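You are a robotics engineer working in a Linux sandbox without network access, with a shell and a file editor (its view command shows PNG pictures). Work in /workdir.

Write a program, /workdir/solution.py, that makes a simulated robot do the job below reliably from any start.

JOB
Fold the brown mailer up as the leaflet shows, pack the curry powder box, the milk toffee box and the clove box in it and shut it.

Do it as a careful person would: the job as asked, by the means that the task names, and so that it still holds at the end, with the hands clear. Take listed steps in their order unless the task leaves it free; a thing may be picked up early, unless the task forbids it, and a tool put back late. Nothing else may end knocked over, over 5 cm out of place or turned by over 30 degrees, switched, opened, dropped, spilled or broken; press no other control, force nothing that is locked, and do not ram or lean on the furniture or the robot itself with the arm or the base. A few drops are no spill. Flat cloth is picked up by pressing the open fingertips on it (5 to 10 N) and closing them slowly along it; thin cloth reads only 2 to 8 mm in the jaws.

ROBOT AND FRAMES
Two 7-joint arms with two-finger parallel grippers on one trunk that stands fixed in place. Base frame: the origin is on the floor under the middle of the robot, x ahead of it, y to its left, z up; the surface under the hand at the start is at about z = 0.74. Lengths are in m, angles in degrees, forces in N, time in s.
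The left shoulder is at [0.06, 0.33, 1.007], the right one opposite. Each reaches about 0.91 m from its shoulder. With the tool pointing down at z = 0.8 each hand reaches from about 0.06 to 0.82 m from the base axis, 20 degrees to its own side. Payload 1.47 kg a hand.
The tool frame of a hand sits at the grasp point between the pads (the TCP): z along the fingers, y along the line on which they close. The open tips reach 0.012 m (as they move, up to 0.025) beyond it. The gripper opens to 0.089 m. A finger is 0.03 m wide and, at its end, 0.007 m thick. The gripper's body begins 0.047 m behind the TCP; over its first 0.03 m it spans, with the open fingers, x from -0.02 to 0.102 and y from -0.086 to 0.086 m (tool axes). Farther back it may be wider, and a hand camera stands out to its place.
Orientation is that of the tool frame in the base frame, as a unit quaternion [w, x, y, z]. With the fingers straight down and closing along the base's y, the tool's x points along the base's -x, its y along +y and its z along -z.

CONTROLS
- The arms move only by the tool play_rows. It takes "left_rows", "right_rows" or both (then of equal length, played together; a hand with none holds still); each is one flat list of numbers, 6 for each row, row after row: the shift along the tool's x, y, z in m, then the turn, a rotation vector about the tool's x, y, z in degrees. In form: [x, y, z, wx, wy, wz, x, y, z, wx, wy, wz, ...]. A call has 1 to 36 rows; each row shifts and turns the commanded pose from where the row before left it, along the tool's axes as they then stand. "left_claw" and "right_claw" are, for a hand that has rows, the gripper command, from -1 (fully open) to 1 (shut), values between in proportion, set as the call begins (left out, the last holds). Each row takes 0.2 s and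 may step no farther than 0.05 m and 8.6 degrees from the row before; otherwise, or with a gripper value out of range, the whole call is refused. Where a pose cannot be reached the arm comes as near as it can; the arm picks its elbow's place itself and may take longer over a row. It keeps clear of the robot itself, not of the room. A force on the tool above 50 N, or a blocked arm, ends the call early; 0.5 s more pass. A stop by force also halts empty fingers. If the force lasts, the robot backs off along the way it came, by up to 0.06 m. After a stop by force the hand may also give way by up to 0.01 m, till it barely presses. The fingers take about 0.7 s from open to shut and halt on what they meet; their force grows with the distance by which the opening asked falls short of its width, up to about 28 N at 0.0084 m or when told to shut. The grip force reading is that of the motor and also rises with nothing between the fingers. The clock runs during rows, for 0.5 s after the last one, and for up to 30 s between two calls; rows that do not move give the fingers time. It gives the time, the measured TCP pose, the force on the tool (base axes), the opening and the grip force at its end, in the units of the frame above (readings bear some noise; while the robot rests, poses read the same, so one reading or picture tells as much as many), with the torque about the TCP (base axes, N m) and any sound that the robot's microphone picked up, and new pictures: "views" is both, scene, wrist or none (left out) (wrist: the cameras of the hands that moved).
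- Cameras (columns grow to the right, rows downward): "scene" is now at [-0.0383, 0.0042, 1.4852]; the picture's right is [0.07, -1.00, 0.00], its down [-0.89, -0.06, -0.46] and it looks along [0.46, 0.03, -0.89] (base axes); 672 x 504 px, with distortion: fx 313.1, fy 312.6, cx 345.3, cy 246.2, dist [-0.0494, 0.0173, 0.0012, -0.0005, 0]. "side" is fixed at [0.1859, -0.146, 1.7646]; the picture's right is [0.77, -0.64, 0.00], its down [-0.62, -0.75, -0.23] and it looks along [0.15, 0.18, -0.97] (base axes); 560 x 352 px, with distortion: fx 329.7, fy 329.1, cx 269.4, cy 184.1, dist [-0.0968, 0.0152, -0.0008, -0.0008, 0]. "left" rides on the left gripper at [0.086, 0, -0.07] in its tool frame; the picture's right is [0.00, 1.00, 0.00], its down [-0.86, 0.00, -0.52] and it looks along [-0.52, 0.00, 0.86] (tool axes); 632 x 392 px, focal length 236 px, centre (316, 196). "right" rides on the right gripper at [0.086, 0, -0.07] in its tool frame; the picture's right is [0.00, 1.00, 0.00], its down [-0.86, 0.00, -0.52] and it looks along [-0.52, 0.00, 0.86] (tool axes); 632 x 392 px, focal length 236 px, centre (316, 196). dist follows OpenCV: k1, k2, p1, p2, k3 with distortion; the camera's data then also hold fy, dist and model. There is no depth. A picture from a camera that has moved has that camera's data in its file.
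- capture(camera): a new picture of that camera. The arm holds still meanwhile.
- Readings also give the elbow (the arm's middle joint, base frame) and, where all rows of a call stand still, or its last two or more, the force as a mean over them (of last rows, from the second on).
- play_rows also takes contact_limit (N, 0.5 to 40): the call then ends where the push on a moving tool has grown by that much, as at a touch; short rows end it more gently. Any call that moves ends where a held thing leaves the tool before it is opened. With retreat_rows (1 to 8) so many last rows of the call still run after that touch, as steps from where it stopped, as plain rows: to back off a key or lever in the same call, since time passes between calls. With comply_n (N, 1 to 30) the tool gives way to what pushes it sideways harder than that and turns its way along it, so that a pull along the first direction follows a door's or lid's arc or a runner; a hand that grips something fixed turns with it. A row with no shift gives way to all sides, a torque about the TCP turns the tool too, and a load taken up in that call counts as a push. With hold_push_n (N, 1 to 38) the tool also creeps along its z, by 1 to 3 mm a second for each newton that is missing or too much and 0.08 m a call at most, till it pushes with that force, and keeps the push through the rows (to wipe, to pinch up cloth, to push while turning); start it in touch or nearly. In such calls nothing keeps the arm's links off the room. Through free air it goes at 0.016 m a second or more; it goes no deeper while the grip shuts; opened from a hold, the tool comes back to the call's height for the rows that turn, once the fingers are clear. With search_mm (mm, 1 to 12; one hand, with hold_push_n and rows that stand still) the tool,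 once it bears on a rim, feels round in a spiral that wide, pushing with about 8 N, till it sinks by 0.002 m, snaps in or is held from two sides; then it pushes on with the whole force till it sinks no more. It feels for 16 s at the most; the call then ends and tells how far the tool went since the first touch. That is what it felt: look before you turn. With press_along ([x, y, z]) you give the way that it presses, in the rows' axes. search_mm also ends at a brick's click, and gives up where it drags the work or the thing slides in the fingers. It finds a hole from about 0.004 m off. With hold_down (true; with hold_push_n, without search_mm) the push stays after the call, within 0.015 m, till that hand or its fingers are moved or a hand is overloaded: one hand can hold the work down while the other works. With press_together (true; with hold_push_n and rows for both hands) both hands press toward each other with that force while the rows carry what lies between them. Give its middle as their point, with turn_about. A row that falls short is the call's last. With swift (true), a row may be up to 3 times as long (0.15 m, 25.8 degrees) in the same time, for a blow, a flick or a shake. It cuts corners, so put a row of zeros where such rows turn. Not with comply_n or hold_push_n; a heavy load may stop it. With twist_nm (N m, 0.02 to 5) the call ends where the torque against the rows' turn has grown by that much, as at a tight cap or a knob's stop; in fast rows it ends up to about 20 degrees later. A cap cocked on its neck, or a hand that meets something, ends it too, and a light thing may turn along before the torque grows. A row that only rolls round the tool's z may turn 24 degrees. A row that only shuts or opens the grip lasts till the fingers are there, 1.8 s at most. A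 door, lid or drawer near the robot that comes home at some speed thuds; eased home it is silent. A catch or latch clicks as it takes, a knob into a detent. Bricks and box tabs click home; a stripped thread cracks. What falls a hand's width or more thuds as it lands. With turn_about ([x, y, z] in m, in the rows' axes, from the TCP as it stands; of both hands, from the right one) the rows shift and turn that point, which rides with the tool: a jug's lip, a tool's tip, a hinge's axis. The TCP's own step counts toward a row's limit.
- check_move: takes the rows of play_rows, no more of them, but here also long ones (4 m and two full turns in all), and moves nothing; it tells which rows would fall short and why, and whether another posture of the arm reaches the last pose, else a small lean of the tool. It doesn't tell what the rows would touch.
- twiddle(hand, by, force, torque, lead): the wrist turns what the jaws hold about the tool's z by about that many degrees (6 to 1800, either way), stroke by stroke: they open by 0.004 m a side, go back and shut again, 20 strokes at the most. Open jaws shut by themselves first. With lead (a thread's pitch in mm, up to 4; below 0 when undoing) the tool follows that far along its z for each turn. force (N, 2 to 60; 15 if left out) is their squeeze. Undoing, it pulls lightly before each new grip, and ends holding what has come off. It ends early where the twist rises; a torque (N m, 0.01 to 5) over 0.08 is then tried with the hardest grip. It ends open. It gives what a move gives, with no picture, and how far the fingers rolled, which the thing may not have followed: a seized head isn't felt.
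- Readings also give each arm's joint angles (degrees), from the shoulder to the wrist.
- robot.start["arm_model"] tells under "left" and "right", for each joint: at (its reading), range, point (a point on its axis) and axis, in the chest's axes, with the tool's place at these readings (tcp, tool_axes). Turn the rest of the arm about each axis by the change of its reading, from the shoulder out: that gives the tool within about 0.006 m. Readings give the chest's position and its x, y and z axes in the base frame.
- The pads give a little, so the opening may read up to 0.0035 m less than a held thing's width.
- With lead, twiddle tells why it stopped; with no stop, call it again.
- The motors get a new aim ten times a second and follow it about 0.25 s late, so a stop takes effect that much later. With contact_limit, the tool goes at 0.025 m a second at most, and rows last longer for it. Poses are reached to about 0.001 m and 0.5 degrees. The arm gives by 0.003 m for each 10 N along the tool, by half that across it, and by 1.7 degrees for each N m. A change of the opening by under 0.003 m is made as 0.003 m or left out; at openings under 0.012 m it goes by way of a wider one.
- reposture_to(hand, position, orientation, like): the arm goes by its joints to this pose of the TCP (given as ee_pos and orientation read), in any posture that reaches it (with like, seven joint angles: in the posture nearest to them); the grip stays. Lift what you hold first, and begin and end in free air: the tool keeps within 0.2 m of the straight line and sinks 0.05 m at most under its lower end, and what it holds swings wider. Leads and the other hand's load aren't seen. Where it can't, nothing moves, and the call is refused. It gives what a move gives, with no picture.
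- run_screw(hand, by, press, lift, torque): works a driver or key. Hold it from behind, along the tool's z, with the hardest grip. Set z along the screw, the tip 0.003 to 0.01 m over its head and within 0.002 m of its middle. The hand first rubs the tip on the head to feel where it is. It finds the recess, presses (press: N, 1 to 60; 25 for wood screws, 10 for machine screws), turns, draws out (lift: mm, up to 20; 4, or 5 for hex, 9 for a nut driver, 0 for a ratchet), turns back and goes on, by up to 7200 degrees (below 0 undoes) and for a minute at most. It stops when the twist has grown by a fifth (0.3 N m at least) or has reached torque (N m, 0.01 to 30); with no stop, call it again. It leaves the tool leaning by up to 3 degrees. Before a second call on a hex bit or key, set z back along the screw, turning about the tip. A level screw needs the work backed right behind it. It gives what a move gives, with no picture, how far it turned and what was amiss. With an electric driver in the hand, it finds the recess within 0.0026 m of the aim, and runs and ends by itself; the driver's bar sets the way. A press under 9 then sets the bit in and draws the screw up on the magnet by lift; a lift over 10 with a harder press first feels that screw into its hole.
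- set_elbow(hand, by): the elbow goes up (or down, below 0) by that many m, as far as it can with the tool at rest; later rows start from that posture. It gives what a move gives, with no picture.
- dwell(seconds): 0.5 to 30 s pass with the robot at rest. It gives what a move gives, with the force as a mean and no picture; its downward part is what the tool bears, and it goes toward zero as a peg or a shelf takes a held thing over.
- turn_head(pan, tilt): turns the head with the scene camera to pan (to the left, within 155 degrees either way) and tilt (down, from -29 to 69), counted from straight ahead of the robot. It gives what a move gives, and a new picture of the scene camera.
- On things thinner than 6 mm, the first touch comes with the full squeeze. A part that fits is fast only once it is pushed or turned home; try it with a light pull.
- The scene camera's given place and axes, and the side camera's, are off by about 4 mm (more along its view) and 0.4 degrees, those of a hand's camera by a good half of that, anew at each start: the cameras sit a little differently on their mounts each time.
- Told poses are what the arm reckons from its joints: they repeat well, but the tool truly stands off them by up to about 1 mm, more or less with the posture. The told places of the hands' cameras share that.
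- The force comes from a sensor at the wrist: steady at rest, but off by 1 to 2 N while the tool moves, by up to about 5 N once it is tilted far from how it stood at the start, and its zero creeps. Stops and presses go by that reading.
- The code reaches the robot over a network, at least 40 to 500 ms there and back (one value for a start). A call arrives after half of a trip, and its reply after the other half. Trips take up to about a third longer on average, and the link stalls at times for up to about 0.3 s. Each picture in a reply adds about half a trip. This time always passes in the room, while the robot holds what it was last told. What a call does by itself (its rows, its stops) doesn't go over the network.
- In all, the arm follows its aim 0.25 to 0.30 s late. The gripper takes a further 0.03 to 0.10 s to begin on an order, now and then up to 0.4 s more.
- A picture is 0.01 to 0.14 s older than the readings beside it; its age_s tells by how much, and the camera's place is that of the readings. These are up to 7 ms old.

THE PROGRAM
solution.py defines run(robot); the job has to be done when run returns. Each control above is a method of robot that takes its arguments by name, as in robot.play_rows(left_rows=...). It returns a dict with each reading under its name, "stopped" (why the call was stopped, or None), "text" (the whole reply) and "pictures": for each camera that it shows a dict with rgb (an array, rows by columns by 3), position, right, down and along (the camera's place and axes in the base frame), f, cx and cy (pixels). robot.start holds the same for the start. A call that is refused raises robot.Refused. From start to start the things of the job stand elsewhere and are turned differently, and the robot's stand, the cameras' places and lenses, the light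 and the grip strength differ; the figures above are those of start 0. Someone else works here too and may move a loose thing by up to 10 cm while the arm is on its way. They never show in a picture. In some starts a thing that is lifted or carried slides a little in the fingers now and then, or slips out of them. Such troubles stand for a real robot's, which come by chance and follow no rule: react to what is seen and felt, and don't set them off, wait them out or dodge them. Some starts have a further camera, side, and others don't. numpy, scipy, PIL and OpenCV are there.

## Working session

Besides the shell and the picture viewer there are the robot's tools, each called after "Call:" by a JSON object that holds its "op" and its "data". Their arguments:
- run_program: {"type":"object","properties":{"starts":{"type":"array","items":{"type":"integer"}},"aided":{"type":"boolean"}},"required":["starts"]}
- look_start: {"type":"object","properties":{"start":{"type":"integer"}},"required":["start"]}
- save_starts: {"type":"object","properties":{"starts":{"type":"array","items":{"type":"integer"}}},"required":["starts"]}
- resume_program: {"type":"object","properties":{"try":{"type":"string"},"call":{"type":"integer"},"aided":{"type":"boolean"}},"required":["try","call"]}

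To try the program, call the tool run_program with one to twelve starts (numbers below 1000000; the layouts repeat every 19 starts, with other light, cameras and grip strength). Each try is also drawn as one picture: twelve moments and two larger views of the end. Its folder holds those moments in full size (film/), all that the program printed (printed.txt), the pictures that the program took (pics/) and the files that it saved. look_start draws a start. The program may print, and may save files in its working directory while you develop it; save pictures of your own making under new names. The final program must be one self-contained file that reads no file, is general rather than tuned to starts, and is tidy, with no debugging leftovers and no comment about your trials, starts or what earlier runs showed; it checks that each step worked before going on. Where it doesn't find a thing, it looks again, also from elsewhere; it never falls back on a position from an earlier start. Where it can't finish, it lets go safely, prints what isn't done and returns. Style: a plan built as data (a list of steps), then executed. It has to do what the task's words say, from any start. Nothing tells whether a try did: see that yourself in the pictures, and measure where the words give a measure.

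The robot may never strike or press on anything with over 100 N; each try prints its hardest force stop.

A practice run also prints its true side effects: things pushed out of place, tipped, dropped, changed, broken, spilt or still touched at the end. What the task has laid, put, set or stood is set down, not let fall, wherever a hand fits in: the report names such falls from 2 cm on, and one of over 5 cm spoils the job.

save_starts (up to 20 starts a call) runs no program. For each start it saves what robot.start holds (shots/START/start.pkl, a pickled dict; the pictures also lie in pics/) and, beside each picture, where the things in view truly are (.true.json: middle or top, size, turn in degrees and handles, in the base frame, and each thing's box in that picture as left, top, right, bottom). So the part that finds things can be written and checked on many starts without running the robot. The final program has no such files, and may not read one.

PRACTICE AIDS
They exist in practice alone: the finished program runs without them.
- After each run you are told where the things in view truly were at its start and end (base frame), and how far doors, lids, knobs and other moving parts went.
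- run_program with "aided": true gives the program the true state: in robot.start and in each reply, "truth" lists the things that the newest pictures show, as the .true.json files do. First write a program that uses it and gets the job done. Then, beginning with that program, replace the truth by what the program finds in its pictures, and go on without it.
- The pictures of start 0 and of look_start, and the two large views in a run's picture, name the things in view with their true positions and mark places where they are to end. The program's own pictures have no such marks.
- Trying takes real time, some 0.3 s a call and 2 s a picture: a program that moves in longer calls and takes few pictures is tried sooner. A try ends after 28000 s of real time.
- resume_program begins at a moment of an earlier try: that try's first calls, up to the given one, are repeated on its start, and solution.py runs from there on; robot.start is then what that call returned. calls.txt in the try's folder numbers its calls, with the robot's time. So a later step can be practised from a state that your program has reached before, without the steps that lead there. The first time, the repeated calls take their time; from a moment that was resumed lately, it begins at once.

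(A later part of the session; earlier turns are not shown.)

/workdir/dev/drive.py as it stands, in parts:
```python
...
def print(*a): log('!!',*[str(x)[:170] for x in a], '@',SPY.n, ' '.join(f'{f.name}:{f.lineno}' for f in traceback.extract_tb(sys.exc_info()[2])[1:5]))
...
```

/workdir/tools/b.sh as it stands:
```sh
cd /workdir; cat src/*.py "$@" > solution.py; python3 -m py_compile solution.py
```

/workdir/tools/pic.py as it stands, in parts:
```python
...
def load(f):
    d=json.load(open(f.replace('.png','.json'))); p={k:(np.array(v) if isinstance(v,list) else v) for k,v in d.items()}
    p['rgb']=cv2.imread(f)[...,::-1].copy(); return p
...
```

Call:
{"op": "save_starts", "data": {"starts": [1039,1040,1041,1042,1043,1044,1045,1046,1047,1048,1049,1050,1051,1052,1053,1054,1055,1056,1057,1058]}}

```text
shots/1039: start.pkl, pics/000_scene.true.json, pics/000_right.true.json, pics/000_left.true.json, pics/000_side.true.json
shots/1040: start.pkl, pics/000_scene.true.json, pics/000_right.true.json, pics/000_left.true.json, pics/000_side.true.json
shots/1041: start.pkl, pics/000_scene.true.json, pics/000_right.true.json, pics/000_left.true.json, pics/000_side.true.json
shots/1042: start.pkl, pics/000_scene.true.json, pics/000_right.true.json, pics/000_left.true.json, pics/000_side.true.json
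shots/1043: start.pkl, pics/000_scene.true.json, pics/000_right.true.json, pics/000_left.true.json, pics/000_side.true.json
shots/1044: start.pkl, pics/000_scene.true.json, pics/000_right.true.json, pics/000_left.true.json, pics/000_side.true.json
shots/1045: start.pkl, pics/000_scene.true.json, pics/000_right.true.json, pics/000_left.true.json, pics/000_side.true.json
shots/1046: start.pkl, pics/000_scene.true.json, pics/000_right.true.json, pics/000_left.true.json, pics/000_side.true.json
shots/1047: start.pkl, pics/000_scene.true.json, pics/000_right.true.json, pics/000_left.true.json, pics/000_side.true.json
shots/1048: start.pkl, pics/000_scene.true.json, pics/000_right.true.json, pics/000_left.true.json, pics/000_side.true.json
shots/1049: start.pkl, pics/000_scene.true.json, pics/000_right.true.json, pics/000_left.true.json, pics/000_side.true.json
shots/1050: start.pkl, pics/000_scene.true.json, pics/000_right.true.json, pics/000_left.true.json, pics/000_side.true.json
shots/1051: start.pkl, pics/000_scene.true.json, pics/000_right.true.json, pics/000_left.true.json, pics/000_side.true.json
shots/1052: start.pkl, pics/000_scene.true.json, pics/000_right.true.json, pics/000_left.true.json, pics/000_side.true.json
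shots/1053: start.pkl, pics/000_scene.true.json, pics/000_right.true.json, pics/000_left.true.json, pics/000_side.true.json
shots/1054: start.pkl, pics/000_scene.true.json, pics/000_right.true.json, pics/000_left.true.json, pics/000_side.true.json
shots/1055: start.pkl, pics/000_scene.true.json, pics/000_right.true.json, pics/000_left.true.json, pics/000_side.true.json
shots/1056: start.pkl, pics/000_scene.true.json, pics/000_right.true.json, pics/000_left.true.json, pics/000_side.true.json
shots/1057: start.pkl, pics/000_scene.true.json, pics/000_right.true.json, pics/000_left.true.json, pics/000_side.true.json
shots/1058: start.pkl, pics/000_scene.true.json, pics/000_right.true.json, pics/000_left.true.json, pics/000_side.true.json
```

```bash
cd /workdir && python3 - <<'PY'
import pickle,glob,numpy as np
np.set_printoptions(suppress=True,linewidth=200)
P=[]
for n in range(1019,1059):
    d=pickle.load(open(f'shots/{n}/start.pkl','rb'))
    L,R=(np.round(d[h+'_joint angles']).astype(int) for h in('left','right')); pl,pr=(np.round(1000*np.array(d[h+'_ee_pos'])).astype(int) for h in('left','right'))
    P.append([*pl,*pr,*d['head pan, tilt']])
    odd=lambda J: J[6]>0 or abs(J[4])>55
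    if odd(L) or odd(R) or abs(d['left_orientation'][2])<.99 or abs(d['right_orientation'][2])<.99: print(n,n%19,L,pl,R,pr,d['left_orientation'],d['right_orientation'])
print(np.min(P,0),np.max(P,0),sep='\n')
PY
```

```text
1021 14 [-55 -25  38 116  15  84 159] [ 440  372 1082] [  21    5   17  106   -2   69 -142] [461 -29 997] [0.001, 0.0, 1.0, 0.0] [0.0, -0.002, 1.0, -0.001]
1040 14 [-87 -24  67 110  23  81 154] [ 499  384 1053] [  24    5   13  110   -1   66 -143] [461 -38 977] [-0.001, 0.001, 1.0, 0.001] [0.0, 0.0, 1.0, 0.0]
[ 374.    84.   973.   372.  -347.   966.   -13.8   55.2]
[ 564.   384.  1082.   604.   -29.  1079.    27.6   65.7]
```

```bash
cd /workdir && sh tools/b.sh && python3 tools/lint.py; head -32 solution.py; grep -n "#" solution.py | grep -v "# -----" | cut -c1-160; grep -c "open(\|truth\|pickle" solution.py; cp -r src keep/src_095; cp solution.py keep/solution_095.py
```

```text
unused def run
unused in __init__ {'image'}
[] 0 1763
"""Fold a card mailer, pack three small boxes in it and shut it.

Lengths are in mm and angles in degrees. The mailer's frame lies under the middle of its floor:
u points to the lid, v to the left and z up from the table. A side is +1 (left) or -1 (right).
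"""
import contextlib
import copy
from collections import namedtuple

import cv2
import numpy as np
from scipy import ndimage
from scipy.spatial.transform import Rotation

LEFT, RIGHT = 1, -1
SIDE_NAME = {LEFT: "left", RIGHT: "right"}


class Snag(Exception):
    """A step met something that it did not expect."""


# ---------------------------------------------------------------- geometry

def sin(angle):
    return np.sin(np.radians(angle))


def cos(angle):
    return np.cos(np.radians(angle))


57:# A flat piece hinged on its parent at `hinge`; the outline's first axis points away from the hinge.
343:# A box's size; the way its colour points (from warm to green) and how far it does where pale and where full;
344:# and the least and the most warmth and green that it shows in the shade of the tray.
405:# Postures in which the arms work clear of their joints' limits, named by where the elbow is.
621:# A patch of the mailer's frame that must be free from this height up.
623:# A point of the mailer's frame that must lie between these distances from the shoulder on that side.
625:# What a piece of work needs; depth is how far the floor's middle lies behind the table's edge.
628:# Where both arms work well on the mailer (x, y, yaw), and the cost that is borne rather than move it.
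1253:        # A finger slides off a lining that is already curled, so a wall that has sprung back is caught between both.
1343:# Balls (x, y, z, radius) in tool axes, from between the tips, that fill the camera and the rest of the half-open hand.
1346:# How a box is taken: the hand's azimuth, its offset along the box toward the camera's side, and the opening.
1349:# The fingertips' height at which a box clears the walls even after it has slid in the fingers.
1705:# The room that a step needs is made first. `elbows` names the postures of the left and the right arm.
1706:# `act` and `check` are a function with its arguments after the job.
0
```

Call:
{"op": "run_program", "data": {"starts": [1021,220,221,222,223,224,225,226,227,228,229,230], "aided": false}}

```text
start 1021: the program ran to its end; ended at 1463 s after 679 calls; force stops 0; side effects: none; picture: runs/097_start1021/film.png
truly, at the start (base frame, m): brown mailer middle [0.416, 0.275, 0.741], turned -85.0 degrees; curry powder box middle [0.34, -0.041, 0.75], turned 134.0 degrees; brown mailer inside top [0.42, 0.275, 0.743], turned -85.0 degrees; milk toffee box middle [0.583, 0.002, 0.749], turned 22.0 degrees; clove box middle [0.463, -0.034, 0.749], turned -103.0 degrees; brown mailer right inner wall middle [0.431, 0.082, 0.741], turned to 0.0 degrees (shut 90.0, open 0.0); brown mailer right wall top middle [0.429, 0.115, 0.741], turned to 0.0 degrees (shut 90.0, open 0.0); brown mailer right outer wall middle [0.426, 0.149, 0.741], turned to -0.0 degrees (shut 90.0, open 0.0); brown mailer right back ear middle [0.51, 0.165, 0.741], turned to 0.0 degrees (shut 90.0, open 0.0); brown mailer right front ear middle [0.34, 0.151, 0.741], turned to -0.0 degrees (shut 90.0,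 open 0.0); brown mailer left outer wall middle [0.406, 0.401, 0.741], turned to -0.0 degrees (shut 90.0, open 0.0); press spindle middle [0.545, 0.555, 0.789], turned 0.0 degrees; brown mailer left back ear middle [0.492, 0.399, 0.741], turned to 0.0 degrees (shut 90.0, open 0.0); brown mailer left wall top middle [0.403, 0.435, 0.741], turned to 0.0 degrees (shut 90.0, open 0.0); cup lid middle [0.535, -0.272, 0.746], turned 90.0 degrees; brown mailer left inner wall middle [0.4, 0.468, 0.741], turned to 0.0 degrees (shut 90.0, open 0.0)
truly, at the end (base frame, m): brown mailer middle [0.399, 0.209, 0.741], turned -90.0 degrees; curry powder box middle [0.402, 0.266, 0.753], turned 179.0 degrees; brown mailer inside top [0.403, 0.209, 0.743], turned -90.0 degrees; milk toffee box middle [0.402, 0.155, 0.752], turned 3.0 degrees; clove box middle [0.402, 0.21, 0.752], turned 0.0 degrees; brown mailer left wall top middle [0.398, 0.302, 0.803], turned to 84.6 degrees (shut 90.0, open 0.0); brown mailer right wall top middle [0.399, 0.116, 0.803], turned to 82.5 degrees (shut 90.0, open 0.0); brown mailer left lid wing middle [0.399, 0.293, 0.778], turned to 91.2 degrees (shut 90.0, open 0.0); brown mailer right lid wing middle [0.399, 0.124, 0.778], turned to 89.1 degrees (shut 90.0, open 0.0); brown mailer left outer wall middle [0.398, 0.305, 0.772], turned to 89.6 degrees (shut 90.0, open 0.0); brown mailer left inner wall middle [0.398, 0.298, 0.773], turned to 94.7 degrees (shut 90.0, open 0.0); brown mailer right outer wall middle [0.399, 0.113, 0.772], turned to 89.6 degrees (shut 90.0, open 0.0); brown mailer right inner wall middle [0.399, 0.12, 0.773], turned to 96.8 degrees (shut 90.0, open 0.0); brown mailer left front ear middle [0.367, 0.301, 0.771],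 turned to 89.5 degrees (shut 90.0, open 0.0); brown mailer right front ear middle [0.367, 0.116, 0.771], turned to 89.5 degrees (shut 90.0, open 0.0); brown mailer left back ear middle [0.429, 0.301, 0.77], turned to 89.5 degrees (shut 90.0, open 0.0)
truly, parts that move: brown mailer right inner wall turns from 90 (shut) to 0 (open) degrees: 0 at the start, 0 to 106.6 on the way, 96.8 at the end; brown mailer right wall top turns from 90 (shut) to 0 (open) degrees: 0 at the start, -1 to 98.7 on the way, 82.5 at the end; brown mailer right outer wall turns from 90 (shut) to 0 (open) degrees: -0 at the start, -2.5 to 90.4 on the way, 89.6 at the end; brown mailer right back ear turns from 90 (shut) to 0 (open) degrees: 0 at the start, -20.8 to 132 on the way, 89.5 at the end; brown mailer right front ear turns from 90 (shut) to 0 (open) degrees: -0 at the start, -13.4 to 139 on the way, 89.5 at the end; brown mailer left outer wall turns from 90 (shut) to 0 (open) degrees: -0 at the start, -0 to 90.4 on the way, 89.6 at the end; brown mailer left back ear turns from 90 (shut) to 0 (open) degrees: 0 at the start, -20.8 to 133.1 on the way, 89.5 at the end; brown mailer left wall top turns from 90 (shut) to 0 (open) degrees: 0 at the start, 0 to 98.9 on the way, 84.6 at the end
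The mailer is folded, packed and shut.

start 220: the program ran to its end; ended at 1551 s after 735 calls; force stops 1, the hardest at 50 N; side effects: none; picture: runs/097_start220/film.png
truly, at the start (base frame, m): brown mailer middle [0.427, 0.208, 0.741], turned -82.0 degrees; curry powder box middle [0.334, -0.08, 0.75], turned -175.0 degrees; brown mailer inside top [0.431, 0.209, 0.743], turned -82.0 degrees; milk toffee box middle [0.37, -0.202, 0.749], turned 85.0 degrees; clove box middle [0.605, 0.03, 0.749], turned 93.0 degrees; brown mailer right inner wall middle [0.453, 0.016, 0.741], turned to 0.0 degrees (shut 90.0, open 0.0); brown mailer front wall middle [0.341, 0.196, 0.741], turned to 0.0 degrees (shut 90.0, open 0.0); brown mailer right wall top middle [0.449, 0.049, 0.741], turned to 0.0 degrees (shut 90.0, open 0.0); brown mailer left outer wall middle [0.41, 0.333, 0.741], turned to -0.0 degrees (shut 90.0, open 0.0); brown mailer left front ear middle [0.327, 0.313, 0.741], turned to -0.0 degrees (shut 90.0, open 0.0); brown mailer right front ear middle [0.358, 0.08, 0.741], turned to -0.0 degrees (shut 90.0, open 0.0); brown mailer back wall middle [0.514, 0.22, 0.741], turned to -0.0 degrees (shut 90.0, open 0.0); brown mailer right outer wall middle [0.444, 0.083, 0.741], turned to -0.0 degrees (shut 90.0, open 0.0); brown mailer left wall top middle [0.406, 0.367, 0.741], turned to 0.0 degrees (shut 90.0, open 0.0); brown mailer left back ear middle [0.497, 0.336, 0.741], turned to 0.0 degrees (shut 90.0, open 0.0); brown mailer left inner wall middle [0.401, 0.4, 0.741], turned to 0.0 degrees (shut 90.0, open 0.0)
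truly, at the end (base frame, m): brown mailer middle [0.397, 0.162, 0.741], turned -91.0 degrees; curry powder box middle [0.402, 0.219, 0.753], turned 178.0 degrees; brown mailer inside top [0.401, 0.162, 0.743], turned -91.0 degrees; clove box middle [0.398, 0.164, 0.752], turned 179.0 degrees; brown mailer left wall top middle [0.398, 0.255, 0.803], turned to 85.2 degrees (shut 90.0, open 0.0); brown mailer right wall top middle [0.396, 0.07, 0.803], turned to 83.7 degrees (shut 90.0, open 0.0); brown mailer left lid wing middle [0.399, 0.247, 0.778], turned to 90.2 degrees (shut 90.0, open 0.0); brown mailer right lid wing middle [0.397, 0.078, 0.778], turned to 89.0 degrees (shut 90.0, open 0.0); brown mailer left outer wall middle [0.398, 0.259, 0.772], turned to 89.6 degrees (shut 90.0, open 0.0); brown mailer left inner wall middle [0.398, 0.251, 0.773], turned to 94.1 degrees (shut 90.0, open 0.0); brown mailer left front ear middle [0.366, 0.255, 0.771], turned to 89.5 degrees (shut 90.0, open 0.0); brown mailer right outer wall middle [0.396, 0.066, 0.772], turned to 89.6 degrees (shut 90.0, open 0.0); brown mailer right inner wall middle [0.396, 0.074, 0.773], turned to 95.6 degrees (shut 90.0, open 0.0); brown mailer right front ear middle [0.364, 0.07, 0.771], turned to 89.5 degrees (shut 90.0, open 0.0); brown mailer left back ear middle [0.429, 0.255, 0.77], turned to 89.5 degrees (shut 90.0, open 0.0); brown mailer right back ear middle [0.427, 0.07, 0.77], turned to 89.5 degrees (shut 90.0, open 0.0)
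truly, parts that move: brown mailer right inner wall turns from 90 (shut) to 0 (open) degrees: 0 at the start, 0 to 109.2 on the way, 95.6 at the end; brown mailer front wall turns from 90 (shut) to 0 (open) degrees: 0 at the start, 0 to 142.3 on the way, 89.2 at the end; brown mailer right wall top turns from 90 (shut) to 0 (open) degrees: 0 at the start, -1.1 to 98.8 on the way, 83.7 at the end; brown mailer left outer wall turns from 90 (shut) to 0 (open) degrees: -0 at the start, -0 to 90.4 on the way, 89.6 at the end; brown mailer left front ear turns from 90 (shut) to 0 (open) degrees: -0 at the start, -16.4 to 137.4 on the way, 89.5 at the end; brown mailer right front ear turns from 90 (shut) to 0 (open) degrees: -0 at the start, -16.4 to 139.3 on the way, 89.5 at the end; brown mailer back wall turns from 90 (shut) to 0 (open) degrees: -0 at the start, -0 to 145.8 on the way, 91.2 at the end; brown mailer right outer wall turns from 90 (shut) to 0 (open) degrees: -0 at the start, -2.3 to 90.4 on the way, 89.6 at the end
fold the left ears in: stopped in row 4 (right hand): the force on the tool passed its limit at 50 N (the readings are from after the stop); the commanded pose is now the measured one
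The mailer is folded, packed and shut.

start 221: the program ran to its end; ended at 1299 s after 660 calls; force stops 0; side effects: none; picture: runs/097_start221/film.png
truly, at the start (base frame, m): brown mailer middle [0.327, 0.093, 0.741], turned -85.0 degrees; curry powder box middle [0.603, -0.201, 0.75], turned 54.0 degrees; brown mailer inside top [0.331, 0.093, 0.743], turned -85.0 degrees; milk toffee box middle [0.497, -0.158, 0.749], turned 41.0 degrees; clove box middle [0.366, -0.199, 0.749], turned 42.0 degrees; brown mailer left back ear middle [0.402, 0.218, 0.741], turned to 0.0 degrees (shut 90.0, open 0.0); brown mailer left lid wing middle [0.49, 0.215, 0.741], turned to 0.0 degrees (shut 90.0, open 0.0); brown mailer back wall middle [0.414, 0.101, 0.741], turned to -0.0 degrees (shut 90.0, open 0.0); brown mailer lid middle [0.499, 0.109, 0.741], turned to -0.0 degrees (shut 90.0, open 0.0); brown mailer left outer wall middle [0.315, 0.219, 0.741], turned to -0.0 degrees (shut 90.0, open 0.0); brown mailer left wall top middle [0.312, 0.252, 0.741], turned to 0.0 degrees (shut 90.0, open 0.0); brown mailer tuck flap middle [0.58, 0.117, 0.741], turned to -0.0 degrees (shut 90.0, open 0.0); brown mailer left inner wall middle [0.309, 0.286, 0.741], turned to 0.0 degrees (shut 90.0, open 0.0); brown mailer right inner wall middle [0.345, -0.1, 0.741], turned to 0.0 degrees (shut 90.0, open 0.0); brown mailer right lid wing middle [0.51, 0.002, 0.741], turned to 0.0 degrees (shut 90.0, open 0.0); brown mailer right back ear middle [0.424, -0.016, 0.741], turned to 0.0 degrees (shut 90.0, open 0.0)
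truly, at the end (base frame, m): brown mailer middle [0.375, 0.111, 0.741], turned -86.0 degrees; curry powder box middle [0.371, 0.165, 0.753], turned -176.0 degrees; brown mailer inside top [0.379, 0.111, 0.743], turned -86.0 degrees; milk toffee box middle [0.378, 0.053, 0.752], turned -175.0 degrees; clove box middle [0.378, 0.11, 0.752], turned -175.0 degrees; brown mailer right wall top middle [0.382, 0.018, 0.803], turned to 82.7 degrees (shut 90.0, open 0.0); brown mailer left wall top middle [0.369, 0.203, 0.803], turned to 86.5 degrees (shut 90.0, open 0.0); brown mailer right lid wing middle [0.382, 0.027, 0.778], turned to 90.5 degrees (shut 90.0, open 0.0); brown mailer left lid wing middle [0.37, 0.195, 0.778], turned to 90.5 degrees (shut 90.0, open 0.0); brown mailer right outer wall middle [0.382, 0.015, 0.772], turned to 89.6 degrees (shut 90.0, open 0.0); brown mailer right inner wall middle [0.382, 0.022, 0.773], turned to 96.6 degrees (shut 90.0, open 0.0); brown mailer left outer wall middle [0.369, 0.206, 0.772], turned to 89.6 degrees (shut 90.0, open 0.0); brown mailer right front ear middle [0.35, 0.016, 0.771], turned to 89.5 degrees (shut 90.0, open 0.0); brown mailer left inner wall middle [0.369, 0.199, 0.773], turned to 92.8 degrees (shut 90.0, open 0.0); brown mailer left front ear middle [0.337, 0.201, 0.771], turned to 89.5 degrees (shut 90.0, open 0.0); brown mailer right back ear middle [0.413, 0.021, 0.77], turned to 89.5 degrees (shut 90.0, open 0.0)
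truly, parts that move: brown mailer left back ear turns from 90 (shut) to 0 (open) degrees: 0 at the start, -22.6 to 133.2 on the way, 89.5 at the end; brown mailer left lid wing turns from 90 (shut) to 0 (open) degrees: 0 at the start, 0 to 154.8 on the way, 90.5 at the end; brown mailer back wall turns from 90 (shut) to 0 (open) degrees: -0 at the start, -0 to 146.3 on the way, 91.2 at the end; brown mailer lid turns from 90 (shut) to 0 (open) degrees: -0 at the start, -1.2 to 91.2 on the way, 91.1 at the end; brown mailer left outer wall turns from 90 (shut) to 0 (open) degrees: -0 at the start, -0 to 90.4 on the way, 89.6 at the end; brown mailer left wall top turns from 90 (shut) to 0 (open) degrees: 0 at the start, 0 to 99 on the way, 86.5 at the end; brown mailer tuck flap turns from 90 (shut) to 0 (open) degrees: -0 at the start, -0 to 123.7 on the way, 88.5 at the end; brown mailer left inner wall turns from 90 (shut) to 0 (open) degrees: 0 at the start, 0 to 110.7 on the way, 92.8 at the end
pack the milk toffee box: stopped in row 6 (right hand): the held thing left the tool; the commanded pose is now the measured one
The mailer is folded, packed and shut.

start 222: the program ran to its end; ended at 1251 s after 640 calls; force stops 0; side effects: none; picture: runs/097_start222/film.png
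truly, at the start (base frame, m): brown mailer middle [0.424, 0.164, 0.741], turned -80.0 degrees; curry powder box middle [0.578, -0.007, 0.75], turned 5.0 degrees; brown mailer inside top [0.428, 0.165, 0.743], turned -80.0 degrees; milk toffee box middle [0.361, -0.134, 0.749], turned 53.0 degrees; clove box middle [0.615, -0.179, 0.749], turned 134.0 degrees; brown mailer left back ear middle [0.487, 0.295, 0.741], turned to 0.0 degrees (shut 90.0, open 0.0); brown mailer left outer wall middle [0.402, 0.288, 0.741], turned to -0.0 degrees (shut 90.0, open 0.0); brown mailer back wall middle [0.51, 0.18, 0.741], turned to -0.0 degrees (shut 90.0, open 0.0); brown mailer left wall top middle [0.395, 0.322, 0.741], turned to 0.0 degrees (shut 90.0, open 0.0); brown mailer right inner wall middle [0.459, -0.027, 0.741], turned to 0.0 degrees (shut 90.0, open 0.0); brown mailer left lid wing middle [0.575, 0.3, 0.741], turned to 0.0 degrees (shut 90.0, open 0.0); brown mailer left inner wall middle [0.389, 0.354, 0.741], turned to 0.0 degrees (shut 90.0, open 0.0); brown mailer right wall top middle [0.453, 0.006, 0.741], turned to 0.0 degrees (shut 90.0, open 0.0); brown mailer lid middle [0.594, 0.195, 0.741], turned to -0.0 degrees (shut 90.0, open 0.0); brown mailer left front ear middle [0.319, 0.264, 0.741], turned to -0.0 degrees (shut 90.0, open 0.0); cup lid middle [0.535, -0.322, 0.746], turned 90.0 degrees
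truly, at the end (base frame, m): brown mailer middle [0.395, 0.17, 0.741], turned -89.0 degrees; curry powder box middle [0.396, 0.226, 0.753], turned 0.0 degrees; brown mailer inside top [0.399, 0.17, 0.743], turned -89.0 degrees; milk toffee box middle [0.4, 0.114, 0.752], turned -174.0 degrees; clove box middle [0.396, 0.17, 0.752], turned -179.0 degrees; brown mailer left wall top middle [0.394, 0.263, 0.803], turned to 85.4 degrees (shut 90.0, open 0.0); brown mailer right wall top middle [0.396, 0.078, 0.803], turned to 83.7 degrees (shut 90.0, open 0.0); brown mailer left lid wing middle [0.394, 0.255, 0.778], turned to 89.7 degrees (shut 90.0, open 0.0); brown mailer right lid wing middle [0.396, 0.085, 0.778], turned to 89.3 degrees (shut 90.0, open 0.0); brown mailer left outer wall middle [0.394, 0.266, 0.772], turned to 89.6 degrees (shut 90.0, open 0.0); brown mailer left inner wall middle [0.394, 0.259, 0.773], turned to 93.9 degrees (shut 90.0, open 0.0); brown mailer right outer wall middle [0.396, 0.074, 0.772], turned to 89.6 degrees (shut 90.0, open 0.0); brown mailer left front ear middle [0.362, 0.262, 0.771], turned to 89.5 degrees (shut 90.0, open 0.0); brown mailer right inner wall middle [0.396, 0.081, 0.773], turned to 95.6 degrees (shut 90.0, open 0.0); brown mailer right front ear middle [0.364, 0.077, 0.771], turned to 89.5 degrees (shut 90.0, open 0.0); brown mailer left back ear middle [0.425, 0.263, 0.77], turned to 89.5 degrees (shut 90.0, open 0.0)
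truly, parts that move: brown mailer left back ear turns from 90 (shut) to 0 (open) degrees: 0 at the start, -22.6 to 133.2 on the way, 89.5 at the end; brown mailer left outer wall turns from 90 (shut) to 0 (open) degrees: -0 at the start, -0 to 90.4 on the way, 89.6 at the end; brown mailer back wall turns from 90 (shut) to 0 (open) degrees: -0 at the start, -0 to 146.3 on the way, 91.2 at the end; brown mailer left wall top turns from 90 (shut) to 0 (open) degrees: 0 at the start, 0 to 99 on the way, 85.4 at the end; brown mailer right inner wall turns from 90 (shut) to 0 (open) degrees: 0 at the start, 0 to 109.3 on the way, 95.6 at the end; brown mailer left lid wing turns from 90 (shut) to 0 (open) degrees: 0 at the start, 0 to 153.6 on the way, 89.7 at the end; brown mailer left inner wall turns from 90 (shut) to 0 (open) degrees: 0 at the start, 0 to 109.3 on the way, 93.9 at the end; brown mailer right wall top turns from 90 (shut) to 0 (open) degrees: 0 at the start, -1 to 99.4 on the way, 83.7 at the end
The mailer is folded, packed and shut.

start 223: the program ran to its end; ended at 1362 s after 674 calls; force stops 0; side effects: none; picture: runs/097_start223/film.png
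truly, at the start (base frame, m): brown mailer middle [0.416, 0.275, 0.741], turned -85.0 degrees; curry powder box middle [0.34, -0.041, 0.75], turned 134.0 degrees; brown mailer inside top [0.42, 0.275, 0.743], turned -85.0 degrees; milk toffee box middle [0.583, 0.002, 0.749], turned 22.0 degrees; clove box middle [0.463, -0.034, 0.749], turned -103.0 degrees; brown mailer back wall middle [0.503, 0.282, 0.741], turned to -0.0 degrees (shut 90.0, open 0.0); brown mailer left outer wall middle [0.406, 0.401, 0.741], turned to -0.0 degrees (shut 90.0, open 0.0); brown mailer left back ear middle [0.492, 0.399, 0.741], turned to 0.0 degrees (shut 90.0, open 0.0); brown mailer front wall middle [0.329, 0.268, 0.741], turned to 0.0 degrees (shut 90.0, open 0.0); brown mailer left wall top middle [0.403, 0.435, 0.741], turned to 0.0 degrees (shut 90.0, open 0.0); brown mailer lid middle [0.588, 0.289, 0.741], turned to -0.0 degrees (shut 90.0, open 0.0); brown mailer left front ear middle [0.321, 0.385, 0.741], turned to -0.0 degrees (shut 90.0, open 0.0); brown mailer right back ear middle [0.51, 0.165, 0.741], turned to 0.0 degrees (shut 90.0, open 0.0); brown mailer right outer wall middle [0.426, 0.149, 0.741], turned to -0.0 degrees (shut 90.0, open 0.0); brown mailer left lid wing middle [0.58, 0.395, 0.741], turned to 0.0 degrees (shut 90.0, open 0.0); brown mailer left inner wall middle [0.4, 0.468, 0.741], turned to 0.0 degrees (shut 90.0, open 0.0)
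truly, at the end (base frame, m): brown mailer middle [0.399, 0.209, 0.741], turned -90.0 degrees; curry powder box middle [0.401, 0.266, 0.753], turned -180.0 degrees; brown mailer inside top [0.403, 0.209, 0.743], turned -90.0 degrees; milk toffee box middle [0.4, 0.153, 0.752], turned 0.0 degrees; clove box middle [0.397, 0.211, 0.752], turned 0.0 degrees; brown mailer left wall top middle [0.4, 0.301, 0.803], turned to 85.1 degrees (shut 90.0, open 0.0); brown mailer right wall top middle [0.399, 0.116, 0.803], turned to 85.6 degrees (shut 90.0, open 0.0); brown mailer left lid wing middle [0.4, 0.294, 0.778], turned to 89.3 degrees (shut 90.0, open 0.0); brown mailer right lid wing middle [0.399, 0.125, 0.778], turned to 91.2 degrees (shut 90.0, open 0.0); brown mailer left outer wall middle [0.4, 0.305, 0.772], turned to 89.6 degrees (shut 90.0, open 0.0); brown mailer left inner wall middle [0.4, 0.298, 0.773], turned to 94.2 degrees (shut 90.0, open 0.0); brown mailer right outer wall middle [0.399, 0.113, 0.772], turned to 89.6 degrees (shut 90.0, open 0.0); brown mailer left front ear middle [0.368, 0.302, 0.771], turned to 89.5 degrees (shut 90.0, open 0.0); brown mailer right inner wall middle [0.399, 0.12, 0.773], turned to 93.7 degrees (shut 90.0, open 0.0); brown mailer right front ear middle [0.367, 0.116, 0.771], turned to 89.5 degrees (shut 90.0, open 0.0); brown mailer left back ear middle [0.43, 0.301, 0.77], turned to 89.5 degrees (shut 90.0, open 0.0)
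truly, parts that move: brown mailer back wall turns from 90 (shut) to 0 (open) degrees: -0 at the start, -0.1 to 146.1 on the way, 91.2 at the end; brown mailer left outer wall turns from 90 (shut) to 0 (open) degrees: -0 at the start, -0 to 90.4 on the way, 89.6 at the end; brown mailer left back ear turns from 90 (shut) to 0 (open) degrees: 0 at the start, -22.1 to 134.6 on the way, 89.5 at the end; brown mailer front wall turns from 90 (shut) to 0 (open) degrees: 0 at the start, 0 to 141.2 on the way, 89.2 at the end; brown mailer left wall top turns from 90 (shut) to 0 (open) degrees: 0 at the start, 0 to 99.1 on the way, 85.1 at the end; brown mailer lid turns from 90 (shut) to 0 (open) degrees: -0 at the start, -1 to 91.2 on the way, 91.1 at the end; brown mailer left front ear turns from 90 (shut) to 0 (open) degrees: -0 at the start, -13.2 to 138.2 on the way, 89.5 at the end; brown mailer right back ear turns from 90 (shut) to 0 (open) degrees: 0 at the start, -22.1 to 134.1 on the way, 89.5 at the end
The mailer is folded, packed and shut.

start 224: the program ran to its end; ended at 1330 s after 670 calls; force stops 0; side effects: none; picture: runs/097_start224/film.png
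truly, at the start (base frame, m): brown mailer middle [0.377, 0.09, 0.741], turned -70.0 degrees; curry powder box middle [0.277, -0.199, 0.75], turned -104.0 degrees; brown mailer inside top [0.381, 0.092, 0.743], turned -70.0 degrees; milk toffee box middle [0.361, -0.233, 0.749], turned -93.0 degrees; clove box middle [0.497, -0.236, 0.749], turned 50.0 degrees; brown mailer back wall middle [0.459, 0.12, 0.741], turned to -0.0 degrees (shut 90.0, open 0.0); brown mailer lid middle [0.54, 0.148, 0.741], turned to -0.0 degrees (shut 90.0, open 0.0); brown mailer left back ear middle [0.419, 0.23, 0.741], turned to 0.0 degrees (shut 90.0, open 0.0); brown mailer left lid wing middle [0.505, 0.249, 0.741], turned to 0.0 degrees (shut 90.0, open 0.0); brown mailer left outer wall middle [0.335, 0.21, 0.741], turned to -0.0 degrees (shut 90.0, open 0.0); brown mailer right back ear middle [0.497, 0.008, 0.741], turned to 0.0 degrees (shut 90.0, open 0.0); brown mailer right lid wing middle [0.576, 0.047, 0.741], turned to 0.0 degrees (shut 90.0, open 0.0); brown mailer left wall top middle [0.324, 0.242, 0.741], turned to 0.0 degrees (shut 90.0, open 0.0); brown mailer right outer wall middle [0.419, -0.029, 0.741], turned to -0.0 degrees (shut 90.0, open 0.0); brown mailer front wall middle [0.295, 0.061, 0.741], turned to 0.0 degrees (shut 90.0, open 0.0); brown mailer tuck flap middle [0.617, 0.175, 0.741], turned to -0.0 degrees (shut 90.0, open 0.0)
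truly, at the end (base frame, m): brown mailer middle [0.397, 0.088, 0.741], turned -88.0 degrees; curry powder box middle [0.4, 0.143, 0.753], turned 2.0 degrees; brown mailer inside top [0.401, 0.089, 0.743], turned -88.0 degrees; milk toffee box middle [0.401, 0.035, 0.752], turned 4.0 degrees; clove box middle [0.4, 0.091, 0.752], turned -178.0 degrees; brown mailer left wall top middle [0.395, 0.181, 0.803], turned to 87.6 degrees (shut 90.0, open 0.0); brown mailer right wall top middle [0.4, -0.004, 0.803], turned to 84.8 degrees (shut 90.0, open 0.0); brown mailer left lid wing middle [0.396, 0.172, 0.778], turned to 91.7 degrees (shut 90.0, open 0.0); brown mailer right lid wing middle [0.4, 0.004, 0.778], turned to 89.0 degrees (shut 90.0, open 0.0); brown mailer left outer wall middle [0.395, 0.184, 0.772], turned to 89.5 degrees (shut 90.0, open 0.0); brown mailer left inner wall middle [0.395, 0.177, 0.773], turned to 91.7 degrees (shut 90.0, open 0.0); brown mailer left front ear middle [0.363, 0.18, 0.771], turned to 89.5 degrees (shut 90.0, open 0.0); brown mailer right outer wall middle [0.4, -0.008, 0.772], turned to 89.6 degrees (shut 90.0, open 0.0); brown mailer right inner wall middle [0.4, 0.0, 0.773], turned to 94.5 degrees (shut 90.0, open 0.0); brown mailer right front ear middle [0.368, -0.005, 0.771], turned to 89.5 degrees (shut 90.0, open 0.0); brown mailer left back ear middle [0.426, 0.182, 0.77], turned to 89.5 degrees (shut 90.0, open 0.0)
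truly, parts that move: brown mailer back wall turns from 90 (shut) to 0 (open) degrees: -0 at the start, -0 to 146.1 on the way, 91.2 at the end; brown mailer lid turns from 90 (shut) to 0 (open) degrees: -0 at the start, -1.1 to 91.2 on the way, 91.1 at the end; brown mailer left back ear turns from 90 (shut) to 0 (open) degrees: 0 at the start, -21.8 to 131.9 on the way, 89.5 at the end; brown mailer left lid wing turns from 90 (shut) to 0 (open) degrees: 0 at the start, 0 to 157 on the way, 91.7 at the end; brown mailer left outer wall turns from 90 (shut) to 0 (open) degrees: -0 at the start, -0 to 90.4 on the way, 89.5 at the end; brown mailer right back ear turns from 90 (shut) to 0 (open) degrees: 0 at the start, -21.8 to 133 on the way, 89.5 at the end; brown mailer right lid wing turns from 90 (shut) to 0 (open) degrees: 0 at the start, 0 to 151.5 on the way, 89 at the end; brown mailer left wall top turns from 90 (shut) to 0 (open) degrees: 0 at the start, 0 to 98.7 on the way, 87.6 at the end
The mailer is folded, packed and shut.

start 225: the program ran to its end; ended at 1369 s after 662 calls; force stops 0; side effects: none; picture: runs/097_start225/film.png
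truly, at the start (base frame, m): brown mailer middle [0.393, 0.182, 0.741], turned -68.0 degrees; curry powder box middle [0.267, -0.065, 0.75], turned 118.0 degrees; brown mailer inside top [0.397, 0.183, 0.743], turned -68.0 degrees; milk toffee box middle [0.37, -0.109, 0.749], turned 32.0 degrees; clove box middle [0.499, -0.144, 0.749], turned 53.0 degrees; brown mailer left back ear middle [0.429, 0.322, 0.741], turned to 0.0 degrees (shut 90.0, open 0.0); brown mailer back wall middle [0.474, 0.214, 0.741], turned to -0.0 degrees (shut 90.0, open 0.0); brown mailer left lid wing middle [0.514, 0.345, 0.741], turned to 0.0 degrees (shut 90.0, open 0.0); brown mailer lid middle [0.553, 0.246, 0.741], turned to -0.0 degrees (shut 90.0, open 0.0); brown mailer left outer wall middle [0.346, 0.299, 0.741], turned to -0.0 degrees (shut 90.0, open 0.0); brown mailer left wall top middle [0.334, 0.33, 0.741], turned to 0.0 degrees (shut 90.0, open 0.0); press spindle middle [0.495, 0.505, 0.789], turned 0.0 degrees; brown mailer left inner wall middle [0.321, 0.361, 0.741], turned to 0.0 degrees (shut 90.0, open 0.0); brown mailer tuck flap middle [0.629, 0.276, 0.741], turned to -0.0 degrees (shut 90.0, open 0.0); brown mailer right back ear middle [0.516, 0.104, 0.741], turned to 0.0 degrees (shut 90.0, open 0.0); brown mailer left front ear middle [0.27, 0.259, 0.741], turned to -0.0 degrees (shut 90.0, open 0.0)
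truly, at the end (base frame, m): brown mailer middle [0.394, 0.193, 0.741], turned -94.0 degrees; curry powder box middle [0.4, 0.246, 0.753], turned 175.0 degrees; brown mailer inside top [0.398, 0.193, 0.743], turned -94.0 degrees; milk toffee box middle [0.391, 0.141, 0.752], turned 177.0 degrees; clove box middle [0.394, 0.191, 0.752], turned 177.0 degrees; brown mailer left wall top middle [0.401, 0.285, 0.803], turned to 83.7 degrees (shut 90.0, open 0.0); brown mailer right wall top middle [0.387, 0.1, 0.803], turned to 83.3 degrees (shut 90.0, open 0.0); brown mailer left lid wing middle [0.401, 0.277, 0.778], turned to 90.0 degrees (shut 90.0, open 0.0); brown mailer right lid wing middle [0.389, 0.109, 0.778], turned to 90.0 degrees (shut 90.0, open 0.0); brown mailer left outer wall middle [0.401, 0.289, 0.772], turned to 89.6 degrees (shut 90.0, open 0.0); brown mailer left inner wall middle [0.4, 0.282, 0.773], turned to 95.5 degrees (shut 90.0, open 0.0); brown mailer left front ear middle [0.369, 0.288, 0.771], turned to 89.5 degrees (shut 90.0, open 0.0); brown mailer right outer wall middle [0.387, 0.097, 0.772], turned to 89.6 degrees (shut 90.0, open 0.0); brown mailer right inner wall middle [0.388, 0.104, 0.773], turned to 96.0 degrees (shut 90.0, open 0.0); brown mailer right front ear middle [0.356, 0.103, 0.771], turned to 89.5 degrees (shut 90.0, open 0.0); brown mailer left back ear middle [0.432, 0.283, 0.77], turned to 89.5 degrees (shut 90.0, open 0.0)
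truly, parts that move: brown mailer left back ear turns from 90 (shut) to 0 (open) degrees: 0 at the start, -21.9 to 132.7 on the way, 89.5 at the end; brown mailer back wall turns from 90 (shut) to 0 (open) degrees: -0 at the start, -0.1 to 145.9 on the way, 91.2 at the end; brown mailer left lid wing turns from 90 (shut) to 0 (open) degrees: 0 at the start, 0 to 153.7 on the way, 90 at the end; brown mailer lid turns from 90 (shut) to 0 (open) degrees: -0 at the start, -1.2 to 91.2 on the way, 91.1 at the end; brown mailer left outer wall turns from 90 (shut) to 0 (open) degrees: -0 at the start, -0 to 90.4 on the way, 89.6 at the end; brown mailer left wall top turns from 90 (shut) to 0 (open) degrees: 0 at the start, 0 to 99 on the way, 83.7 at the end; brown mailer left inner wall turns from 90 (shut) to 0 (open) degrees: 0 at the start, 0 to 109.4 on the way, 95.5 at the end; brown mailer tuck flap turns from 90 (shut) to 0 (open) degrees: -0 at the start, -0.2 to 122.4 on the way, 88.5 at the end
The mailer is folded, packed and shut.

start 226: the program ran to its end; ended at 1322 s after 628 calls; force stops 0; side effects: none; picture: runs/097_start226/film.png
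truly, at the start (base frame, m): brown mailer middle [0.432, 0.142, 0.741], turned -71.0 degrees; curry powder box middle [0.397, -0.117, 0.75], turned -73.0 degrees; brown mailer inside top [0.436, 0.143, 0.743], turned -71.0 degrees; milk toffee box middle [0.516, -0.129, 0.749], turned -123.0 degrees; clove box middle [0.647, -0.103, 0.749], turned 175.0 degrees; brown mailer back wall middle [0.515, 0.17, 0.741], turned to -0.0 degrees (shut 90.0, open 0.0); brown mailer lid middle [0.595, 0.198, 0.741], turned to -0.0 degrees (shut 90.0, open 0.0); brown mailer left back ear middle [0.475, 0.281, 0.741], turned to 0.0 degrees (shut 90.0, open 0.0); brown mailer left lid wing middle [0.561, 0.3, 0.741], turned to 0.0 degrees (shut 90.0, open 0.0); brown mailer right back ear middle [0.552, 0.059, 0.741], turned to 0.0 degrees (shut 90.0, open 0.0); brown mailer right lid wing middle [0.631, 0.097, 0.741], turned to 0.0 degrees (shut 90.0, open 0.0); brown mailer left outer wall middle [0.391, 0.261, 0.741], turned to -0.0 degrees (shut 90.0, open 0.0); brown mailer tuck flap middle [0.673, 0.225, 0.741], turned to -0.0 degrees (shut 90.0, open 0.0); cup lid middle [0.585, -0.322, 0.746], turned 90.0 degrees; brown mailer left wall top middle [0.38, 0.293, 0.741], turned to 0.0 degrees (shut 90.0, open 0.0); brown mailer right outer wall middle [0.474, 0.022, 0.741], turned to -0.0 degrees (shut 90.0, open 0.0)
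truly, at the end (base frame, m): brown mailer middle [0.393, 0.163, 0.741], turned -90.0 degrees; curry powder box middle [0.397, 0.219, 0.753], turned -1.0 degrees; brown mailer inside top [0.397, 0.163, 0.743], turned -90.0 degrees; milk toffee box middle [0.394, 0.106, 0.752], turned 4.0 degrees; clove box middle [0.392, 0.163, 0.752], turned -179.0 degrees; brown mailer left wall top middle [0.392, 0.256, 0.803], turned to 84.0 degrees (shut 90.0, open 0.0); brown mailer right wall top middle [0.393, 0.07, 0.803], turned to 84.8 degrees (shut 90.0, open 0.0); brown mailer left lid wing middle [0.393, 0.248, 0.778], turned to 89.6 degrees (shut 90.0, open 0.0); brown mailer right lid wing middle [0.394, 0.078, 0.778], turned to 89.6 degrees (shut 90.0, open 0.0); brown mailer right outer wall middle [0.393, 0.067, 0.772], turned to 89.6 degrees (shut 90.0, open 0.0); brown mailer left outer wall middle [0.392, 0.259, 0.772], turned to 89.6 degrees (shut 90.0, open 0.0); brown mailer left inner wall middle [0.392, 0.252, 0.773], turned to 95.3 degrees (shut 90.0, open 0.0); brown mailer right inner wall middle [0.393, 0.074, 0.773], turned to 94.5 degrees (shut 90.0, open 0.0); brown mailer right front ear middle [0.361, 0.07, 0.771], turned to 89.5 degrees (shut 90.0, open 0.0); brown mailer left front ear middle [0.36, 0.256, 0.771], turned to 89.5 degrees (shut 90.0, open 0.0); brown mailer right back ear middle [0.424, 0.071, 0.77], turned to 89.5 degrees (shut 90.0, open 0.0)
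truly, parts that move: brown mailer back wall turns from 90 (shut) to 0 (open) degrees: -0 at the start, -0.1 to 145.9 on the way, 91.2 at the end; brown mailer lid turns from 90 (shut) to 0 (open) degrees: -0 at the start, -1.2 to 91.2 on the way, 91.1 at the end; brown mailer left back ear turns from 90 (shut) to 0 (open) degrees: 0 at the start, -21.7 to 131.7 on the way, 89.5 at the end; brown mailer left lid wing turns from 90 (shut) to 0 (open) degrees: 0 at the start, -0.1 to 153.2 on the way, 89.6 at the end; brown mailer right back ear turns from 90 (shut) to 0 (open) degrees: 0 at the start, -21.7 to 132.9 on the way, 89.5 at the end; brown mailer right lid wing turns from 90 (shut) to 0 (open) degrees: 0 at the start, 0 to 153.5 on the way, 89.6 at the end; brown mailer left outer wall turns from 90 (shut) to 0 (open) degrees: -0 at the start, -0 to 90.4 on the way, 89.6 at the end; brown mailer tuck flap turns from 90 (shut) to 0 (open) degrees: -0 at the start, -0.5 to 121.8 on the way, 88.5 at the end
The mailer is folded, packed and shut.

start 227: the program ran to its end; ended at 1450 s after 643 calls; force stops 0; side effects: none; picture: runs/097_start227/film.png
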